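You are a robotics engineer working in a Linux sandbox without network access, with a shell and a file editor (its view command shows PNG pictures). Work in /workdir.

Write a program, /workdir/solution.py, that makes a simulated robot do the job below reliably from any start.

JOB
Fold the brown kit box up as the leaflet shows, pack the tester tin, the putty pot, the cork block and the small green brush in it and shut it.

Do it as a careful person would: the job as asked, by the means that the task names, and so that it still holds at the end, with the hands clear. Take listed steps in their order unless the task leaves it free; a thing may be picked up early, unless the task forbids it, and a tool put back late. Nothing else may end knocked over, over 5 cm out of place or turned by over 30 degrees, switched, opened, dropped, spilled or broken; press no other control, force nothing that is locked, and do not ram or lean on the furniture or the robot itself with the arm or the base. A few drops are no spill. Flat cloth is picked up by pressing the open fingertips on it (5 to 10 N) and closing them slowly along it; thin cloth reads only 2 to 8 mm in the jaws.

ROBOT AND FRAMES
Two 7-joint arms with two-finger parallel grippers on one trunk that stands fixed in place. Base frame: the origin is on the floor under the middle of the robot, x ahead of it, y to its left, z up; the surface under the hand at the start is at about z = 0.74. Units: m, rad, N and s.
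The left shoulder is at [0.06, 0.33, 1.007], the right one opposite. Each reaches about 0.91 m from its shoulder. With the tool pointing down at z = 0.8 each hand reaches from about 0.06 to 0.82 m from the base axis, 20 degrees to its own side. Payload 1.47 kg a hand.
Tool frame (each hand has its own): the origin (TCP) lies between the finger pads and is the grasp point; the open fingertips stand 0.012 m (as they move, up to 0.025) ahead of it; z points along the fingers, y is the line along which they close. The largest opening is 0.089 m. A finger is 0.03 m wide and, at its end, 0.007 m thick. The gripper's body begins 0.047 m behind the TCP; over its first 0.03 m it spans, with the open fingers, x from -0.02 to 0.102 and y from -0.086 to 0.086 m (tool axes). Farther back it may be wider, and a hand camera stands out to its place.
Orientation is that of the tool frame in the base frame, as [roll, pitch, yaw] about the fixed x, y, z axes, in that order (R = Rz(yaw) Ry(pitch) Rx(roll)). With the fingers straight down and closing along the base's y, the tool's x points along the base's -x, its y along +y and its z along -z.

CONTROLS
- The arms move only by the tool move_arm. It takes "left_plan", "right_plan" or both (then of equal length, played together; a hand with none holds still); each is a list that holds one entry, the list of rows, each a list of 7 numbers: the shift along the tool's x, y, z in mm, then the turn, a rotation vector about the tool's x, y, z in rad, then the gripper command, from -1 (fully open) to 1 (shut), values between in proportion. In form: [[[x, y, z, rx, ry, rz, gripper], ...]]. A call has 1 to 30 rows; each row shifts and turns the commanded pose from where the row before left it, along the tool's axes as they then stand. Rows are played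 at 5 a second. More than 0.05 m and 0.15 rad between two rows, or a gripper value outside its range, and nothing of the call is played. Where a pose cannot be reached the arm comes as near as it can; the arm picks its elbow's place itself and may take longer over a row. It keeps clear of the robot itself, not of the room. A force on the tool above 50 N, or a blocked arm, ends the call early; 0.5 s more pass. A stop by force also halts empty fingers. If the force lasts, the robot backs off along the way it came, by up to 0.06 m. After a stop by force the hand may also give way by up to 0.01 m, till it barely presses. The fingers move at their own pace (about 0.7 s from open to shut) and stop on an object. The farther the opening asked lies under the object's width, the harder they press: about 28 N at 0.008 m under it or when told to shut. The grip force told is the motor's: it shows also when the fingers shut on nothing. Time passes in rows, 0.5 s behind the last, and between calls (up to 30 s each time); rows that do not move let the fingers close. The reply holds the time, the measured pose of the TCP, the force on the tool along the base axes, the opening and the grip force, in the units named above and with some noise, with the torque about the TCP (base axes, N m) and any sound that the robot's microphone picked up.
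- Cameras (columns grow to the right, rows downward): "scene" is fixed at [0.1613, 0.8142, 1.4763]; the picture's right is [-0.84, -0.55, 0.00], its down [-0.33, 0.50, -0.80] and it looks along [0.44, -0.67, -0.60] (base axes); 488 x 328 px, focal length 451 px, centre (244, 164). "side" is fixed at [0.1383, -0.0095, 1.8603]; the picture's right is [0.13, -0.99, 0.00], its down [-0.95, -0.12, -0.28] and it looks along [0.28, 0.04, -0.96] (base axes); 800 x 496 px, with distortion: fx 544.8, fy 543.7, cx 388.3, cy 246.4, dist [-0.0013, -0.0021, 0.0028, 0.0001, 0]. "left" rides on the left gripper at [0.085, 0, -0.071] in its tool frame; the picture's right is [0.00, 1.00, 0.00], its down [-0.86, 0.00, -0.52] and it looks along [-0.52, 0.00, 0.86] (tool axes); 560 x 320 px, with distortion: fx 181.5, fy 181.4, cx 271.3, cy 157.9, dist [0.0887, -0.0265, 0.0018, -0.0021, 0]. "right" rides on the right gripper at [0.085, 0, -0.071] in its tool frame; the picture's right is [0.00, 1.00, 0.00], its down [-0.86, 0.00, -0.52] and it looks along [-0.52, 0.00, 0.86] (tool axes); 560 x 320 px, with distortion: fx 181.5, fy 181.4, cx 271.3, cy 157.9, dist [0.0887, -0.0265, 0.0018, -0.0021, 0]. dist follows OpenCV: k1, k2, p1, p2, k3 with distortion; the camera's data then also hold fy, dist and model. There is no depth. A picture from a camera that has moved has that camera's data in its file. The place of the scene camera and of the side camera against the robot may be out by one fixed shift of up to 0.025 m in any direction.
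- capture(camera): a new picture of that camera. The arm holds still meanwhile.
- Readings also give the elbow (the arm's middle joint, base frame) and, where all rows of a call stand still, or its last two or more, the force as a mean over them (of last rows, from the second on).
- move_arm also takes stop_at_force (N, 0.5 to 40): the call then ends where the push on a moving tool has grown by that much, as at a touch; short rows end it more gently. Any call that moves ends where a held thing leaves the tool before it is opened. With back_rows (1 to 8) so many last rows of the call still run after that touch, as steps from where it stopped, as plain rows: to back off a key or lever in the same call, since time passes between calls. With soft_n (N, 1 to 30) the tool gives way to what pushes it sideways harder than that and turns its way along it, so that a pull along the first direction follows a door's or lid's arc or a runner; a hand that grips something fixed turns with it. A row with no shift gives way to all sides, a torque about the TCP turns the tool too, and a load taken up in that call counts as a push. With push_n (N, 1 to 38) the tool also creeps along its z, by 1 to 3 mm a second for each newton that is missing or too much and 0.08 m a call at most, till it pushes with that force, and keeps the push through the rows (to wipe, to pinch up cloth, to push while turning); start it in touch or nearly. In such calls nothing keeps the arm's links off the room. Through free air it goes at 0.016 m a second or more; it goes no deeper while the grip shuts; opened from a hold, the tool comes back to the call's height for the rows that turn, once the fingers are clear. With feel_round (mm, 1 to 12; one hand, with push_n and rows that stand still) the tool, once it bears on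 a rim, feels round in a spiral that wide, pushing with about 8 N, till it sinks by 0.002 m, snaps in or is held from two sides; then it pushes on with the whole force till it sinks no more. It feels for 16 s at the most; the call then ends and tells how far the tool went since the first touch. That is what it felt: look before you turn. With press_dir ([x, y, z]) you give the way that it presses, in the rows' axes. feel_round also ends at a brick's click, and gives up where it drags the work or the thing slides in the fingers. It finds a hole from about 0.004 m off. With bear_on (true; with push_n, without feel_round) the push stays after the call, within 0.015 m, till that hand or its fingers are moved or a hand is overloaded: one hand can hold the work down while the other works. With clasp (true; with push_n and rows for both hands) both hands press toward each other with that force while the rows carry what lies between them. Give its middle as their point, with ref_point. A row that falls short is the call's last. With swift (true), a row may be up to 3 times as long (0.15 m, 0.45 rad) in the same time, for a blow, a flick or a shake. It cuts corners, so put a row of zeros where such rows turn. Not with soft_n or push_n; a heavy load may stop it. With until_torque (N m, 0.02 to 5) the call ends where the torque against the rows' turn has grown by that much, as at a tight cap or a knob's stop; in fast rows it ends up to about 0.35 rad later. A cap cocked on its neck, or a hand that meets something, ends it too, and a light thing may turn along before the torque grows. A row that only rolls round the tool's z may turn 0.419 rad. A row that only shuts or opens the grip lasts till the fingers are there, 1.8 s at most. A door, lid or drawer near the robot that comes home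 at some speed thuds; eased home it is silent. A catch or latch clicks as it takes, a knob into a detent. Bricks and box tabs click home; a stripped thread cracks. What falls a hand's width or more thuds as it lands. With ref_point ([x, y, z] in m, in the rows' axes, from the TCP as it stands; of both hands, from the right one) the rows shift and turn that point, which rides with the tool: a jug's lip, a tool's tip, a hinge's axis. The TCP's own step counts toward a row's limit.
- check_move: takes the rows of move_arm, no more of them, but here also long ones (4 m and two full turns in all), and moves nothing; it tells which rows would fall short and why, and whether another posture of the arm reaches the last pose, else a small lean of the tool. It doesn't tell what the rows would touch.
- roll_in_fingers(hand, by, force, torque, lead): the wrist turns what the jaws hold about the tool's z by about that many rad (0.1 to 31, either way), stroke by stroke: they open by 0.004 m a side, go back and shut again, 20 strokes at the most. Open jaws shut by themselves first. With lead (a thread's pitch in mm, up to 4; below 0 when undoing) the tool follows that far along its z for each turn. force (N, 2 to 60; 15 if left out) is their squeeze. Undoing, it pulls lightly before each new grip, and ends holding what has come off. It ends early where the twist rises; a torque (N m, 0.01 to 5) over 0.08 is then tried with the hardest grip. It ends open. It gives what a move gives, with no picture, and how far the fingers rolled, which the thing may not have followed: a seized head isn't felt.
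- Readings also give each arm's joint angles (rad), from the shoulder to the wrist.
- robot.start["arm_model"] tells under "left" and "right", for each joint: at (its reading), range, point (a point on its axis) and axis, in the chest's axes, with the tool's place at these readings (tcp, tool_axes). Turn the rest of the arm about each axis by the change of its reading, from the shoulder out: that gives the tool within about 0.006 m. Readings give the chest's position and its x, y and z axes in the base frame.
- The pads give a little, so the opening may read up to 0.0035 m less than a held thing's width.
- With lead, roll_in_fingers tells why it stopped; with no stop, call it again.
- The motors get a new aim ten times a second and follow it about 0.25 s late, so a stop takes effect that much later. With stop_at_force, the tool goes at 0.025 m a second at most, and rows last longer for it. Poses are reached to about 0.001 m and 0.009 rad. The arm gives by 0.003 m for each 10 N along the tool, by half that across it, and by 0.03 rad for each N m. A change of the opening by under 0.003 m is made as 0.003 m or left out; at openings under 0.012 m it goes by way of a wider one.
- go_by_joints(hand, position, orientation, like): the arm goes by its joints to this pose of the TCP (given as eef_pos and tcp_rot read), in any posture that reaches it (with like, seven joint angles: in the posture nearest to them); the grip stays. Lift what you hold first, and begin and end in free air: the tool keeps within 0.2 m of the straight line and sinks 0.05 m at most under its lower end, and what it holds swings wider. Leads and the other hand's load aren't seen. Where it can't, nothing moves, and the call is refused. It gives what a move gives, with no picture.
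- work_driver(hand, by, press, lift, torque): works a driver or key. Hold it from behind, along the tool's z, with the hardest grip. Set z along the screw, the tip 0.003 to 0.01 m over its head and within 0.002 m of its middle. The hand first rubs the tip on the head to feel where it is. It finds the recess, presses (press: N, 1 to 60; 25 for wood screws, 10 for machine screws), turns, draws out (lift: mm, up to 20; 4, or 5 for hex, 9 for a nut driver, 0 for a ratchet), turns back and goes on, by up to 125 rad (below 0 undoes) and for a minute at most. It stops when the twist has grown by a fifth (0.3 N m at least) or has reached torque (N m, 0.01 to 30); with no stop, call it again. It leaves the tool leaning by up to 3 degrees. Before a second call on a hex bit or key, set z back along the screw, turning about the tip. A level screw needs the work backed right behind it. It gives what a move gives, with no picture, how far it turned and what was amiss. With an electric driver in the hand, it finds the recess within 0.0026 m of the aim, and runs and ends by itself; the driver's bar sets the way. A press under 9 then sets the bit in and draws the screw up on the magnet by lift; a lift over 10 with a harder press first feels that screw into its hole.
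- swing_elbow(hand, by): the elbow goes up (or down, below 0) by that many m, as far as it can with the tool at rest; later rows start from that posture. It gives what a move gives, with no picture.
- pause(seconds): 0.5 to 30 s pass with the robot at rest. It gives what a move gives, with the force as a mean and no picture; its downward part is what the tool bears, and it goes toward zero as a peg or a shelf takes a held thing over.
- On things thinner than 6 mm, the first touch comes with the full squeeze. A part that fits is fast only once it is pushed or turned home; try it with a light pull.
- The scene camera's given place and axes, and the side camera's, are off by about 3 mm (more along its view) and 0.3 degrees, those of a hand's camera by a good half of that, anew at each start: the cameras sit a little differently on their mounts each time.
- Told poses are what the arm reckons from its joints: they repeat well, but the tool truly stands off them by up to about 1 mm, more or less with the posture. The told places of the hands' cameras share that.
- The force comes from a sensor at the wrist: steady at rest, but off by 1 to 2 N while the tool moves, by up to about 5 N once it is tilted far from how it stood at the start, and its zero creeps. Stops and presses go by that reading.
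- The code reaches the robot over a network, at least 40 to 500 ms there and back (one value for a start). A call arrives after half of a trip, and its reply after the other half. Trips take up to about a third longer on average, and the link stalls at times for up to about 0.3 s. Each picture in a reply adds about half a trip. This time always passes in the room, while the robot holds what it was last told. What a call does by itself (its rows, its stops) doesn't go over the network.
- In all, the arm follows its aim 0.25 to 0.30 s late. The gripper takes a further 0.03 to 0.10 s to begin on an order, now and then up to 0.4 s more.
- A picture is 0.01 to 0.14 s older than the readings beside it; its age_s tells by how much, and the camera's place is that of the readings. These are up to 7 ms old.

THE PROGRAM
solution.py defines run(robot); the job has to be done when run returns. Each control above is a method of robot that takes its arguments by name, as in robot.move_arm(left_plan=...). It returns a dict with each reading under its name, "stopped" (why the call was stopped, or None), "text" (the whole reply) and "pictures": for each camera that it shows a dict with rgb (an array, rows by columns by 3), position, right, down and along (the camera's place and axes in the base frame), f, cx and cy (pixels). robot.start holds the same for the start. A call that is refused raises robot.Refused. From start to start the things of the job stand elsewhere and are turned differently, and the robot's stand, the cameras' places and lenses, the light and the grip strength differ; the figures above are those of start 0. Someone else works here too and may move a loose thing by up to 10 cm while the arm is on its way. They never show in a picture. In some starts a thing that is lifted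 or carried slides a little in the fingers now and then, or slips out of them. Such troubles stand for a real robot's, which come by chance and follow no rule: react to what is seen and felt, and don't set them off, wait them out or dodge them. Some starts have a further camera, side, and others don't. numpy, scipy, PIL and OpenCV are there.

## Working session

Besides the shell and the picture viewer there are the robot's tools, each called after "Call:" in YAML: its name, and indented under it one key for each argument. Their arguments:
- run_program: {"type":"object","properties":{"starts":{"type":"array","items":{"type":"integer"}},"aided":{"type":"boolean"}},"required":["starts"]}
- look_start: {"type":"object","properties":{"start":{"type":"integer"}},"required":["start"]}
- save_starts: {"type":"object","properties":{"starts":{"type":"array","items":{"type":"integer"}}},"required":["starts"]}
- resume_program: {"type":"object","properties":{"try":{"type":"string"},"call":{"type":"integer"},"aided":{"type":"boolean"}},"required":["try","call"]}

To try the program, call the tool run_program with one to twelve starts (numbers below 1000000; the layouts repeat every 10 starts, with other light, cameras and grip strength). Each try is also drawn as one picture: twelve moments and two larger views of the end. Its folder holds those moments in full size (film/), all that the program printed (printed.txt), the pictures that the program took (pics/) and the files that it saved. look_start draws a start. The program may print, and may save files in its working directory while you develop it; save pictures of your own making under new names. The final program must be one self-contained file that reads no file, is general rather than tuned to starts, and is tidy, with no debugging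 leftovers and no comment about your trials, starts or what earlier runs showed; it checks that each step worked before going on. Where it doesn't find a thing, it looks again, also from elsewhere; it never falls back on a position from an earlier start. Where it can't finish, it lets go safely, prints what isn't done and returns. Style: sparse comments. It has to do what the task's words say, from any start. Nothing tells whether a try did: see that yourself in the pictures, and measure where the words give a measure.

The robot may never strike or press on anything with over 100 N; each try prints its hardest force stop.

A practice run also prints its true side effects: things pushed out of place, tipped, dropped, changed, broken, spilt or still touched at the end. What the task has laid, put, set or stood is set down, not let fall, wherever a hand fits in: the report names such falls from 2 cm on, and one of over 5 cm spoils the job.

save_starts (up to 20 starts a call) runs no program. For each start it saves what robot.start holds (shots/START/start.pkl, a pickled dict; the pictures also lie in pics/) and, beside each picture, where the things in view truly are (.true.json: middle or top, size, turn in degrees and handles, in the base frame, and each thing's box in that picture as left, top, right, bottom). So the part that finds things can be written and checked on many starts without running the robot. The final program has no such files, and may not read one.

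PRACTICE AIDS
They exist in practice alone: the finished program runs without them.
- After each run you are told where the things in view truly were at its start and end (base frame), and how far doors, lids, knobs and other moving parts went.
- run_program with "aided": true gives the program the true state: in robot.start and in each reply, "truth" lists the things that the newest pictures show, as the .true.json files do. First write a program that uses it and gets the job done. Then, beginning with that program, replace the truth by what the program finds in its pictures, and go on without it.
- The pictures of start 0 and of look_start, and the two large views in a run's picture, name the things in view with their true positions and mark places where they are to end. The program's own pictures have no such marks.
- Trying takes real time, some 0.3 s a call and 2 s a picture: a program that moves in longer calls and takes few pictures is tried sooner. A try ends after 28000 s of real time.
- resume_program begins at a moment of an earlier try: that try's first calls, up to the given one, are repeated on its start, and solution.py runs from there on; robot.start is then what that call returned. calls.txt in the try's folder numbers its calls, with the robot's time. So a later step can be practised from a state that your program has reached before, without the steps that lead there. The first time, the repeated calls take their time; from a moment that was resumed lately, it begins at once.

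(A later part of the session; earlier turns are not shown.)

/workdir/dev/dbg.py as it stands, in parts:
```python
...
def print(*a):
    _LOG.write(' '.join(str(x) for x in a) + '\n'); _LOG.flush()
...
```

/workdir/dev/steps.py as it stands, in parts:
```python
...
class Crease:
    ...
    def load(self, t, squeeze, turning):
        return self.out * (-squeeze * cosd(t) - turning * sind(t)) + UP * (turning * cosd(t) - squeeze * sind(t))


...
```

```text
truly, parts that move: brown kit box right front ear turns from 90 (shut) to 0 (open) degrees: -0 at the start, -0 to -0 on the way, -0 at the end; brown kit box right side turns from 90 (shut) to 0 (open) degrees: 0 at the start, 0 to 0 on the way, 0 at the end; brown kit box right back ear turns from 90 (shut) to 0 (open) degrees: 0 at the start, 0 to 0 on the way, 0 at the end; brown kit box front wall turns from 90 (shut) to 0 (open) degrees: -0 at the start, -0 to -0 on the way, -0 at the end; brown kit box left back ear turns from 90 (shut) to 0 (open) degrees: 0 at the start, 0 to 0 on the way, 0 at the end; brown kit box wall top turns from 90 (shut) to 0 (open) degrees: -0 at the start, -0 to -0 on the way, -0 at the end; brown kit box left side turns from 90 (shut) to 0 (open) degrees: 0 at the start, 0 to 0 on the way, 0 at the end; brown kit box inner wall turns from 90 (shut) to 0 (open) degrees: -0 at the start, -0 to -0 on the way, -0 at the end

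start 26: the program ran to its end; ended at 6 s after 9 calls; force stops 0; side effects: none; picture: runs/042_start26/film.png
truly, at the start (base frame, m): brown kit box middle [0.548, -0.068, 0.741], turned -71.0 degrees; tester tin middle [0.41, 0.163, 0.751], turned 149.0 degrees; brown kit box inside top [0.55, -0.067, 0.743], turned -71.0 degrees; putty pot middle [0.396, -0.317, 0.751], turned -7.0 degrees; cork block middle [0.567, 0.217, 0.75], turned -112.0 degrees; small green brush middle [0.555, -0.36, 0.748], turned -157.0 degrees; brown kit box left side middle [0.506, 0.056, 0.741], turned to 0.0 degrees (shut 90.0, open 0.0); brown kit box right front ear middle [0.494, -0.225, 0.741], turned to -0.0 degrees (shut 90.0, open 0.0); brown kit box left front ear middle [0.409, 0.023, 0.741], turned to -0.0 degrees (shut 90.0, open 0.0); brown kit box right side middle [0.591, -0.192, 0.741], turned to 0.0 degrees (shut 90.0, open 0.0); brown kit box left back ear middle [0.601, 0.089, 0.741], turned to 0.0 degrees (shut 90.0, open 0.0); brown kit box front wall middle [0.453, -0.101, 0.741], turned to -0.0 degrees (shut 90.0, open 0.0); brown kit box back wall middle [0.644, -0.035, 0.741], turned to -0.0 degrees (shut 90.0, open 0.0); brown kit box right back ear middle [0.686, -0.159, 0.741], turned to 0.0 degrees (shut 90.0, open 0.0); brown kit box wall top middle [0.426, -0.11, 0.741], turned to -0.0 degrees (shut 90.0, open 0.0); brown kit box left lid wing middle [0.698, 0.111, 0.741], turned to 0.0 degrees (shut 90.0, open 0.0)
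truly, at the end (base frame, m): brown kit box middle [0.548, -0.068, 0.741], turned -71.0 degrees; tester tin middle [0.41, 0.163, 0.751], turned 149.0 degrees; brown kit box inside top [0.55, -0.067, 0.743], turned -71.0 degrees; putty pot middle [0.396, -0.317, 0.751], turned -7.0 degrees; cork block middle [0.567, 0.217, 0.75], turned -112.0 degrees; small green brush middle [0.555, -0.36, 0.748], turned -157.0 degrees; brown kit box right front ear middle [0.494, -0.225, 0.741], turned to -0.0 degrees (shut 90.0, open 0.0); brown kit box left back ear middle [0.601, 0.089, 0.741], turned to 0.0 degrees (shut 90.0, open 0.0); brown kit box left side middle [0.506, 0.056, 0.741], turned to 0.0 degrees (shut 90.0, open 0.0); brown kit box right side middle [0.591, -0.192, 0.741], turned to 0.0 degrees (shut 90.0, open 0.0); brown kit box left lid wing middle [0.698, 0.111, 0.741], turned to 0.0 degrees (shut 90.0, open 0.0); box leaflet middle [0.734, 0.362, 0.873], turned -96.0 degrees; brown kit box left front ear middle [0.409, 0.023, 0.741], turned to -0.0 degrees (shut 90.0, open 0.0); brown kit box right back ear middle [0.686, -0.159, 0.741], turned to 0.0 degrees (shut 90.0, open 0.0); brown kit box front wall middle [0.453, -0.101, 0.741], turned to -0.0 degrees (shut 90.0, open 0.0); brown kit box back wall middle [0.644, -0.035, 0.741], turned to -0.0 degrees (shut 90.0, open 0.0)
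truly, parts that move: brown kit box left side turns from 90 (shut) to 0 (open) degrees: 0 at the start, 0 to 0 on the way, 0 at the end; brown kit box right front ear turns from 90 (shut) to 0 (open) degrees: -0 at the start, -0 to -0 on the way, -0 at the end; brown kit box left front ear turns from 90 (shut) to 0 (open) degrees: -0 at the start, -0 to -0 on the way, -0 at the end; brown kit box right side turns from 90 (shut) to 0 (open) degrees: 0 at the start, 0 to 0 on the way, 0 at the end; brown kit box left back ear turns from 90 (shut) to 0 (open) degrees: 0 at the start, 0 to 0 on the way, 0 at the end; brown kit box front wall turns from 90 (shut) to 0 (open) degrees: -0 at the start, -0 to -0 on the way, -0 at the end; brown kit box back wall turns from 90 (shut) to 0 (open) degrees: -0 at the start, -0 to -0 on the way, -0 at the end; brown kit box right back ear turns from 90 (shut) to 0 (open) degrees: 0 at the start, 0 to 0 on the way, 0 at the end

start 27: the program ran to its end; ended at 7 s after 9 calls; force stops 0; side effects: none; picture: runs/042_start27/film.png
truly, at the start (base frame, m): brown kit box middle [0.544, -0.008, 0.741], turned -105.0 degrees; tester tin middle [0.483, 0.263, 0.751], turned -143.0 degrees; brown kit box inside top [0.546, -0.009, 0.743], turned -105.0 degrees; putty pot middle [0.445, -0.198, 0.751], turned 122.0 degrees; cork block middle [0.601, 0.247, 0.75], turned 68.0 degrees; small green brush middle [0.568, -0.262, 0.748], turned 72.0 degrees; brown kit box left front ear middle [0.479, 0.145, 0.741], turned to -0.0 degrees (shut 90.0, open 0.0); brown kit box left side middle [0.578, 0.118, 0.741], turned to 0.0 degrees (shut 90.0, open 0.0); brown kit box front wall middle [0.446, 0.018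, 0.741], turned to -0.0 degrees (shut 90.0, open 0.0); brown kit box wall top middle [0.419, 0.025, 0.741], turned to -0.0 degrees (shut 90.0, open 0.0); brown kit box inner wall middle [0.393, 0.032, 0.741], turned to -0.0 degrees (shut 90.0, open 0.0); brown kit box right front ear middle [0.412, -0.109, 0.741], turned to -0.0 degrees (shut 90.0, open 0.0); brown kit box right side middle [0.51, -0.135, 0.741], turned to 0.0 degrees (shut 90.0, open 0.0); brown kit box left back ear middle [0.675, 0.092, 0.741], turned to 0.0 degrees (shut 90.0, open 0.0); brown kit box right back ear middle [0.608, -0.161, 0.741], turned to 0.0 degrees (shut 90.0, open 0.0); brown kit box back wall middle [0.642, -0.034, 0.741], turned to -0.0 degrees (shut 90.0, open 0.0)
truly, at the end (base frame, m): brown kit box middle [0.544, -0.008, 0.741], turned -105.0 degrees; tester tin middle [0.483, 0.263, 0.751], turned -143.0 degrees; brown kit box inside top [0.546, -0.009, 0.743], turned -105.0 degrees; putty pot middle [0.445, -0.198, 0.751], turned 122.0 degrees; cork block middle [0.601, 0.247, 0.75], turned 68.0 degrees; small green brush middle [0.568, -0.262, 0.748], turned 72.0 degrees; brown kit box right back ear middle [0.608, -0.161, 0.741], turned to 0.0 degrees (shut 90.0, open 0.0); brown kit box left side middle [0.578, 0.118, 0.741], turned to 0.0 degrees (shut 90.0, open 0.0); brown kit box right side middle [0.51, -0.135, 0.741], turned to 0.0 degrees (shut 90.0, open 0.0); brown kit box left front ear middle [0.479, 0.145, 0.741], turned to -0.0 degrees (shut 90.0, open 0.0); brown kit box right lid wing middle [0.707, -0.176, 0.741], turned to 0.0 degrees (shut 90.0, open 0.0); brown kit box left back ear middle [0.675, 0.092, 0.741], turned to 0.0 degrees (shut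 90.0, open 0.0); brown kit box right front ear middle [0.412, -0.109, 0.741], turned to -0.0 degrees (shut 90.0, open 0.0); brown kit box back wall middle [0.642, -0.034, 0.741], turned to -0.0 degrees (shut 90.0, open 0.0); brown kit box front wall middle [0.446, 0.018, 0.741], turned to -0.0 degrees (shut 90.0, open 0.0); brown kit box wall top middle [0.419, 0.025, 0.741], turned to -0.0 degrees (shut 90.0, open 0.0)
truly, parts that move: brown kit box left front ear turns from 90 (shut) to 0 (open) degrees: -0 at the start, -0 to -0 on the way, -0 at the end; brown kit box left side turns from 90 (shut) to 0 (open) degrees: 0 at the start, 0 to 0 on the way, 0 at the end; brown kit box front wall turns from 90 (shut) to 0 (open) degrees: -0 at the start, -0 to -0 on the way, -0 at the end; brown kit box wall top turns from 90 (shut) to 0 (open) degrees: -0 at the start, -0 to -0 on the way, -0 at the end; brown kit box inner wall turns from 90 (shut) to 0 (open) degrees: -0 at the start, -0 to -0 on the way, -0 at the end; brown kit box right front ear turns from 90 (shut) to 0 (open) degrees: -0 at the start, -0 to -0 on the way, -0 at the end; brown kit box right side turns from 90 (shut) to 0 (open) degrees: 0 at the start, 0 to 0 on the way, 0 at the end; brown kit box left back ear turns from 90 (shut) to 0 (open) degrees: 0 at the start, 0 to 0 on the way, 0 at the end

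start 28: the program ran to its end; ended at 8 s after 9 calls; force stops 0; side effects: none; picture: runs/042_start28/film.png
truly, at the start (base frame, m): brown kit box middle [0.519, -0.129, 0.741], turned -89.0 degrees; tester tin middle [0.36, 0.149, 0.751], turned -139.0 degrees; brown kit box inside top [0.521, -0.129, 0.743], turned -89.0 degrees; putty pot middle [0.341, -0.325, 0.751], turned -12.0 degrees; cork block middle [0.511, 0.165, 0.75], turned -37.0 degrees; small green brush middle [0.476, -0.387, 0.748], turned 41.0 degrees; brown kit box left front ear middle [0.415, 0.0, 0.741], turned to -0.0 degrees (shut 90.0, open 0.0); brown kit box right front ear middle [0.419, -0.262, 0.741], turned to -0.0 degrees (shut 90.0, open 0.0); brown kit box left side middle [0.517, 0.002, 0.741], turned to 0.0 degrees (shut 90.0, open 0.0); brown kit box right side middle [0.522, -0.261, 0.741], turned to 0.0 degrees (shut 90.0, open 0.0); brown kit box wall top middle [0.39, -0.132, 0.741], turned to -0.0 degrees (shut 90.0, open 0.0); brown kit box front wall middle [0.418, -0.131, 0.741], turned to -0.0 degrees (shut 90.0, open 0.0); brown kit box inner wall middle [0.363, -0.132, 0.741], turned to -0.0 degrees (shut 90.0, open 0.0); brown kit box right back ear middle [0.623, -0.258, 0.741], turned to 0.0 degrees (shut 90.0, open 0.0); brown kit box left back ear middle [0.618, 0.003, 0.741], turned to 0.0 degrees (shut 90.0, open 0.0); brown kit box back wall middle [0.621, -0.128, 0.741], turned to -0.0 degrees (shut 90.0, open 0.0)
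truly, at the end (base frame, m): brown kit box middle [0.519, -0.129, 0.741], turned -89.0 degrees; tester tin middle [0.36, 0.149, 0.751], turned -139.0 degrees; brown kit box inside top [0.521, -0.129, 0.743], turned -89.0 degrees; putty pot middle [0.341, -0.325, 0.751], turned -12.0 degrees; cork block middle [0.511, 0.165, 0.75], turned -37.0 degrees; small green brush middle [0.476, -0.387, 0.748], turned 41.0 degrees; brown kit box right front ear middle [0.419, -0.262, 0.741], turned to -0.0 degrees (shut 90.0, open 0.0); brown kit box right side middle [0.522, -0.261, 0.741], turned to 0.0 degrees (shut 90.0, open 0.0); brown kit box left side middle [0.517, 0.002, 0.741], turned to 0.0 degrees (shut 90.0, open 0.0); brown kit box left front ear middle [0.415, 0.0, 0.741], turned to -0.0 degrees (shut 90.0, open 0.0); brown kit box right back ear middle [0.623, -0.258, 0.741], turned to 0.0 degrees (shut 90.0, open 0.0); brown kit box left back ear middle [0.618, 0.003, 0.741], turned to 0.0 degrees (shut 90.0, open 0.0); brown kit box front wall middle [0.418, -0.131, 0.741], turned to -0.0 degrees (shut 90.0, open 0.0); brown kit box wall top middle [0.39, -0.132, 0.741], turned to -0.0 degrees (shut 90.0, open 0.0); brown kit box inner wall middle [0.363, -0.132, 0.741], turned to -0.0 degrees (shut 90.0, open 0.0); box leaflet middle [0.735, 0.341, 0.873], turned -85.0 degrees
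truly, parts that move: brown kit box left front ear turns from 90 (shut) to 0 (open) degrees: -0 at the start, -0 to -0 on the way, -0 at the end; brown kit box right front ear turns from 90 (shut) to 0 (open) degrees: -0 at the start, -0 to -0 on the way, -0 at the end; brown kit box left side turns from 90 (shut) to 0 (open) degrees: 0 at the start, 0 to 0 on the way, 0 at the end; brown kit box right side turns from 90 (shut) to 0 (open) degrees: 0 at the start, 0 to 0 on the way, 0 at the end; brown kit box wall top turns from 90 (shut) to 0 (open) degrees: -0 at the start, -0 to -0 on the way, -0 at the end; brown kit box front wall turns from 90 (shut) to 0 (open) degrees: -0 at the start, -0 to -0 on the way, -0 at the end; brown kit box inner wall turns from 90 (shut) to 0 (open) degrees: -0 at the start, -0 to -0 on the way, -0 at the end; brown kit box right back ear turns from 90 (shut) to 0 (open) degrees: 0 at the start, 0 to 0 on the way, 0 at the end

start 29: the program ran to its end; ended at 7 s after 9 calls; force stops 0; side effects: none; picture: runs/042_start29/film.png
truly, at the start (base frame, m): brown kit box middle [0.457, 0.085, 0.741], turned -105.0 degrees; tester tin middle [0.377, 0.361, 0.751], turned -52.0 degrees; brown kit box inside top [0.458, 0.085, 0.743], turned -105.0 degrees; putty pot middle [0.377, -0.151, 0.751], turned -13.0 degrees; cork block middle [0.489, 0.372, 0.75], turned 56.0 degrees; small green brush middle [0.513, -0.281, 0.748], turned 57.0 degrees; brown kit box right side middle [0.423, -0.041, 0.741], turned to 0.0 degrees (shut 90.0, open 0.0); brown kit box right back ear middle [0.521, -0.067, 0.741], turned to 0.0 degrees (shut 90.0, open 0.0); brown kit box left front ear middle [0.391, 0.238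, 0.741], turned to -0.0 degrees (shut 90.0, open 0.0); brown kit box right front ear middle [0.324, -0.015, 0.741], turned to -0.0 degrees (shut 90.0, open 0.0); brown kit box right lid wing middle [0.62, -0.082, 0.741], turned to 0.0 degrees (shut 90.0, open 0.0); brown kit box back wall middle [0.555, 0.06, 0.741], turned to -0.0 degrees (shut 90.0, open 0.0); brown kit box left side middle [0.49, 0.212, 0.741], turned to 0.0 degrees (shut 90.0, open 0.0); brown kit box wall top middle [0.332, 0.118, 0.741], turned to -0.0 degrees (shut 90.0, open 0.0); brown kit box inner wall middle [0.305, 0.125, 0.741], turned to -0.0 degrees (shut 90.0, open 0.0); brown kit box front wall middle [0.359, 0.111, 0.741], turned to -0.0 degrees (shut 90.0, open 0.0)
truly, at the end (base frame, m): brown kit box middle [0.457, 0.085, 0.741], turned -105.0 degrees; tester tin middle [0.377, 0.361, 0.751], turned -52.0 degrees; brown kit box inside top [0.458, 0.085, 0.743], turned -105.0 degrees; putty pot middle [0.377, -0.151, 0.751], turned -13.0 degrees; cork block middle [0.489, 0.372, 0.75], turned 56.0 degrees; small green brush middle [0.513, -0.281, 0.748], turned 57.0 degrees; brown kit box left front ear middle [0.391, 0.238, 0.741], turned to -0.0 degrees (shut 90.0, open 0.0); brown kit box left side middle [0.49, 0.212, 0.741], turned to 0.0 degrees (shut 90.0, open 0.0); brown kit box right back ear middle [0.521, -0.067, 0.741], turned to 0.0 degrees (shut 90.0, open 0.0); brown kit box left back ear middle [0.587, 0.187, 0.741], turned to 0.0 degrees (shut 90.0, open 0.0); brown kit box right lid wing middle [0.62, -0.082, 0.741], turned to 0.0 degrees (shut 90.0, open 0.0); brown kit box right side middle [0.423, -0.041, 0.741], turned to 0.0 degrees (shut 90.0, open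 0.0); box leaflet middle [0.737, 0.464, 0.873], turned -104.0 degrees; brown kit box front wall middle [0.359, 0.111, 0.741], turned to -0.0 degrees (shut 90.0, open 0.0); brown kit box wall top middle [0.332, 0.118, 0.741], turned to -0.0 degrees (shut 90.0, open 0.0); brown kit box inner wall middle [0.305, 0.125, 0.741], turned to -0.0 degrees (shut 90.0, open 0.0)
truly, parts that move: brown kit box right side turns from 90 (shut) to 0 (open) degrees: 0 at the start, 0 to 0 on the way, 0 at the end; brown kit box right back ear turns from 90 (shut) to 0 (open) degrees: 0 at the start, 0 to 0 on the way, 0 at the end; brown kit box left front ear turns from 90 (shut) to 0 (open) degrees: -0 at the start, -0 to -0 on the way, -0 at the end; brown kit box right front ear turns from 90 (shut) to 0 (open) degrees: -0 at the start, -0 to -0 on the way, -0 at the end; brown kit box right lid wing turns from 90 (shut) to 0 (open) degrees: 0 at the start, 0 to 0 on the way, 0 at the end; brown kit box back wall turns from 90 (shut) to 0 (open) degrees: -0 at the start, -0 to -0 on the way, -0 at the end; brown kit box left side turns from 90 (shut) to 0 (open) degrees: 0 at the start, 0 to 0 on the way, 0 at the end; brown kit box wall top turns from 90 (shut) to 0 (open) degrees: -0 at the start, -0 to -0 on the way, -0 at the end
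```

```bash
cd /workdir; ls -d runs/04[2-9]* runs/05*; for d in runs/04[2-9]* runs/05*; do stat -c '%y %n' $d/log.txt; grep -v '^#' $d/log.txt | cut -c1-250; done; ls runs/042*/pics
```

```text
runs/042_start20
runs/042_start21
runs/042_start22
runs/042_start23
runs/042_start24
runs/042_start25
runs/042_start26
runs/042_start27
runs/042_start28
runs/042_start29
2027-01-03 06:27:45.346316612 +0000 runs/042_start20/log.txt
[0.044, 0.361, 0.496, 2.1, 0.417, 0.581, -3.053] [2.222, -0.22, -1.944, 2.306, -0.297, 0.775, -2.487]
[0.021, 0.019, 0.297, 2.388, -0.007, 0.733, -2.697] [1.857, -0.024, -1.957, 2.407, -0.03, 0.726, -2.681]
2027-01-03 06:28:31.210314552 +0000 runs/042_start21/log.txt
[-0.154, 0.34, 0.723, 2.19, 0.351, 0.55, -3.051] [1.389, -0.11, -1.098, 2.466, -0.154, 0.735, -2.59]
[-0.278, 0.068, 0.447, 2.337, -0.038, 0.744, -2.681] [1.002, 0.304, -1.061, 2.217, 0.368, 0.81, -2.972]
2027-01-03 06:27:42.814316725 +0000 runs/042_start22/log.txt
[0.897, 0.115, -0.192, 2.409, 0.84, 0.384, -2.972] [2.002, -0.164, -1.737, 2.374, -0.236, 0.752, -2.532]
[0.693, 0.063, -0.456, 2.342, 0.044, 0.742, -2.738] [1.904, -0.171, -1.848, 2.356, -0.243, 0.749, -2.525]
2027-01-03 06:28:09.982315505 +0000 runs/042_start23/log.txt
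[2.407, -0.093, -1.929, 2.501, 0.658, 0.403, -3.037] [0.527, 0.192, -0.099, 2.166, 0.024, 0.78, -2.719]
[2.363, -0.14, -2.203, 2.307, -0.164, 0.761, -2.588] [0.401, 0.187, -0.182, 2.182, 0.047, 0.773, -2.738]
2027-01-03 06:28:08.286315581 +0000 runs/042_start24/log.txt
[-0.012, 0.494, 0.353, 1.827, 0.333, 0.923, -3.053] [1.396, 0.222, -0.935, 2.241, 0.251, 0.784, -2.428]
[0.009, 0.353, 0.08, 1.939, -0.035, 0.85, -2.681] [0.941, 0.421, -0.89, 2.039, 0.422, 0.878, -3.0]
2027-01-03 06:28:06.766315650 +0000 runs/042_start25/log.txt
[1.517, 0.211, -0.946, 2.381, 1.042, 0.471, -3.06] [-0.67, 0.616, 1.134, 1.976, -0.672, 0.993, -2.25]
[1.066, 0.281, -1.072, 2.227, 0.344, 0.81, -2.953] [-1.044, 0.49, 1.162, 2.117, -0.583, 0.906, -2.292]
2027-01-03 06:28:08.342315579 +0000 runs/042_start26/log.txt
[0.168, 0.391, 0.435, 2.094, 0.316, 0.372, -2.541] [2.445, -0.71, -2.077, 1.806, -0.703, 1.072, -2.258]
[0.038, 0.225, 0.202, 2.128, -0.061, 0.792, -2.658] [1.951, -0.464, -1.951, 2.152, -0.56, 0.89, -2.306]
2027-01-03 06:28:28.902314656 +0000 runs/042_start27/log.txt
[2.539, -0.934, -1.955, 1.845, -0.555, 0.859, -2.494] [1.372, 0.309, -1.059, 2.204, 0.37, 0.817, -2.81]
[2.339, -0.579, -2.056, 1.977, -0.628, 0.97, -2.271] [1.021, 0.379, -0.93, 2.101, 0.401, 0.848, -2.99]
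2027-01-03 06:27:46.330316568 +0000 runs/042_start28/log.txt
[0.548, 0.463, 0.103, 1.899, 0.56, 0.579, -2.929] [-1.765, -0.763, 1.686, 2.164, 0.888, 1.084, 2.951]
[0.499, 0.11, -0.126, 2.278, 0.023, 0.756, -2.724] [-1.702, -0.74, 1.491, 2.396, 0.892, 1.04, 2.922]
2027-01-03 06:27:45.322316613 +0000 runs/042_start29/log.txt
[2.225, -0.396, -1.939, 2.313, 0.103, 0.682, -2.957] [0.52, 0.052, 0.096, 2.347, -0.007, 0.745, -2.262]
[1.229, -0.175, -1.333, 2.454, -0.253, 0.744, -2.515] [0.258, 0.07, -0.145, 2.332, 0.016, 0.745, -2.721]
runs/042_start20/pics:
000_left.json
000_left.png
000_right.json
000_right.png
000_scene.json
000_scene.png
000_side.json
000_side.png
002_left.json
002_left.png
003_right.json
003_right.png
005_left.json
005_left.png
006_right.json
006_right.png
009_left.json
009_left.png
010_right.json
010_right.png

runs/042_start21/pics:
000_left.json
000_left.png
000_right.json
000_right.png
000_scene.json
000_scene.png
000_side.json
000_side.png
002_left.json
002_left.png
003_right.json
003_right.png
005_left.json
005_left.png
006_right.json
006_right.png
009_left.json
009_left.png
010_right.json
010_right.png

runs/042_start22/pics:
000_left.json
000_left.png
000_right.json
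000_right.png
000_scene.json
000_scene.png
000_side.json
000_side.png
002_left.json
002_left.png
003_right.json
003_right.png
005_left.json
005_left.png
006_right.json
006_right.png
009_left.json
009_left.png
010_right.json
010_right.png

runs/042_start23/pics:
000_left.json
000_left.png
000_right.json
000_right.png
000_scene.json
000_scene.png
000_side.json
000_side.png
002_left.json
002_left.png
003_right.json
003_right.png
005_left.json
005_left.png
006_right.json
006_right.png
009_left.json
009_left.png
010_right.json
010_right.png

runs/042_start24/pics:
000_left.json
000_left.png
000_right.json
000_right.png
000_scene.json
000_scene.png
000_side.json
000_side.png
002_left.json
002_left.png
003_right.json
003_right.png
005_left.json
005_left.png
006_right.json
006_right.png
009_left.json
009_left.png
010_right.json
010_right.png

runs/042_start25/pics:
000_left.json
000_left.png
000_right.json
000_right.png
000_scene.json
000_scene.png
000_side.json
000_side.png
002_left.json
002_left.png
003_right.json
003_right.png
005_left.json
005_left.png
006_right.json
006_right.png
009_left.json
009_left.png
010_right.json
010_right.png

runs/042_start26/pics:
000_left.json
000_left.png
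000_right.json
000_right.png
000_scene.json
000_scene.png
000_side.json
000_side.png
002_left.json
002_left.png
003_right.json
003_right.png
005_left.json
005_left.png
006_right.json
006_right.png
009_left.json
009_left.png
010_right.json
010_right.png

runs/042_start27/pics:
000_left.json
000_left.png
000_right.json
000_right.png
000_scene.json
000_scene.png
000_side.json
000_side.png
002_left.json
002_left.png
003_right.json
003_right.png
005_left.json
005_left.png
006_right.json
006_right.png
009_left.json
009_left.png
010_right.json
010_right.png

runs/042_start28/pics:
000_left.json
000_left.png
000_right.json
000_right.png
000_scene.json
000_scene.png
000_side.json
000_side.png
002_left.json
002_left.png
003_right.json
003_right.png
005_left.json
005_left.png
007_right.json
007_right.png
009_left.json
009_left.png
010_right.json
010_right.png

runs/042_start29/pics:
000_left.json
000_left.png
000_right.json
000_right.png
000_scene.json
000_scene.png
000_side.json
000_side.png
002_left.json
002_left.png
003_right.json
003_right.png
006_left.json
006_left.png
007_right.json
007_right.png
009_left.json
009_left.png
010_right.json
010_right.pngls: cannot access 'runs/05*': No such file or directory
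stat: cannot statx 'runs/05*/log.txt': No such file or directory
grep: runs/05*/log.txt: No such file or directory
```

```bash
cd /workdir && python3 - <<'E'
import pickle,numpy as np
for n in range(20):
    s=pickle.load(open(f'shots/{n}/start.pkl','rb'))
    if n<10 or n==18: print(n,np.round(s['left_joint angles'],1),np.round(s['right_joint angles'],1),np.round(s['left_tcp_rot'],2),np.round(s['right_tcp_rot'],2),'side' in s['pictures'])
s,items=pickle.load(open('runs/042_start28/tape.pkl','rb'))
print(np.round(s['right_joint angles'],1),[np.round(r['right_joint angles'],1) for a,b,r in items if a=='move_arm'])
print([k for k in items[1][2]], {k:v for k,v in items[1][2]['pictures']['left'].items() if k!='rgb'})
E
python3 - <<'E'
import cv2,glob,numpy as np
rows=[]
for n in (24,26,28):
    fs=sorted(f for f in glob.glob(f'/workdir/runs/042_start{n}/pics/*.png') if '/000' not in f)
    ims=[cv2.imread(f) for f in fs]
    rows.append(np.vstack([np.hstack(ims[0::2]),np.hstack(ims[1::2])]) if n==26 else np.hstack([ims[0],ims[3],ims[5]]))
cv2.imwrite('/workdir/tmp/m.png',np.vstack(rows))
E
```

```text
0 [ 1.1 -0.4 -0.4  2.1 -0.1  1.4 -2.4] [ 1.6 -0.6 -1.2  2.1 -0.6  1.3 -2.5] [ 3.14 -0.   -3.14] [ 3.14  0.   -3.14] True
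1 [ 0.7 -0.2 -0.2  2.2 -0.1  1.2 -2.7] [ 1.3 -0.4 -1.   2.2 -0.3  1.2 -2.7] [ 3.14  0.   -3.14] [ 3.14  0.   -3.14] True
2 [ 0.7 -0.2 -0.2  2.  -0.1  1.3 -2.7] [ 1.3 -0.7 -0.7  2.2 -0.5  1.6 -2.4] [-3.14  0.    3.14] [-3.14  0.    3.14] True
3 [ 1.5 -0.6 -1.1  2.1 -0.5  1.4 -2.5] [ 1.1 -0.2 -0.6  2.1 -0.1  1.2 -2.6] [-3.14  0.   -3.14] [ 3.14  0.   -3.14] True
4 [ 0.9 -0.4 -0.5  2.1 -0.2  1.5 -2.6] [ 0.7 -0.1 -0.2  2.1 -0.   1.2 -2.6] [-3.14  0.    3.14] [3.14 0.   3.14] True
5 [ 0.7 -0.2 -0.3  2.1 -0.1  1.2 -2.8] [ 1.4 -0.6 -0.8  2.1 -0.4  1.5 -2.4] [ 3.14  0.   -3.14] [-3.14  0.    3.14] True
6 [ 0.5 -0.1  0.   1.9  0.   1.3 -2.6] [ 1.3 -0.7 -0.8  2.2 -0.5  1.4 -2.4] [-3.14  0.   -3.14] [3.14 0.   3.14] True
7 [ 2.1 -0.6 -1.7  1.8 -0.6  1.3 -2.6] [ 1.4 -0.5 -0.8  2.1 -0.4  1.5 -2.4] [-3.14  0.    3.14] [-3.14  0.    3.14] True
8 [ 0.6 -0.2  0.1  1.9  0.   1.4 -2.4] [-1.1 -0.7  0.9  2.2  0.5  1.4  2.7] [-3.14 -0.    3.14] [ 3.14  0.   -3.14] True
9 [ 1.3 -0.4 -1.1  2.1 -0.4  1.3 -2.7] [ 0.5 -0.1  0.   2.   0.   1.3 -2.6] [ 3.14 -0.    3.14] [-3.14  0.    3.14] True
18 [ 0.5 -0.1  0.   1.9  0.   1.3 -2.6] [ 1.2 -0.8 -0.7  2.2 -0.5  1.6 -2.4] [ 3.14  0.   -3.14] [ 3.14  0.   -3.14] True
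[-1.1 -0.7  0.8  2.1  0.5  1.5  2.7] [array([-0.9, -0.9,  1. ,  2.3,  0.7,  1.5,  2.9]), array([-1.8, -0.8,  1.7,  2.2,  0.9,  1.1,  3. ]), array([-1.7, -0.7,  1.5,  2.4,  0.9,  1. ,  2.9])]
['stopped', 'text', 'taken', 'truth', 'pictures'] {'position': array([0.2952, 0.1866, 1.0696]), 'right': array([-2.650e-02,  9.996e-01,  3.000e-04]), 'down': array([0.8569, 0.0226, 0.5149]), 'along': array([ 0.5147,  0.0138, -0.8573]), 'f': 181.5, 'cx': 271.3, 'cy': 157.9, 'fy': 181.4, 'dist': array([ 0.0887, -0.0265,  0.0018, -0.0021,  0.    ]), 'model': 'radial', 'age_s': 0.034}
```

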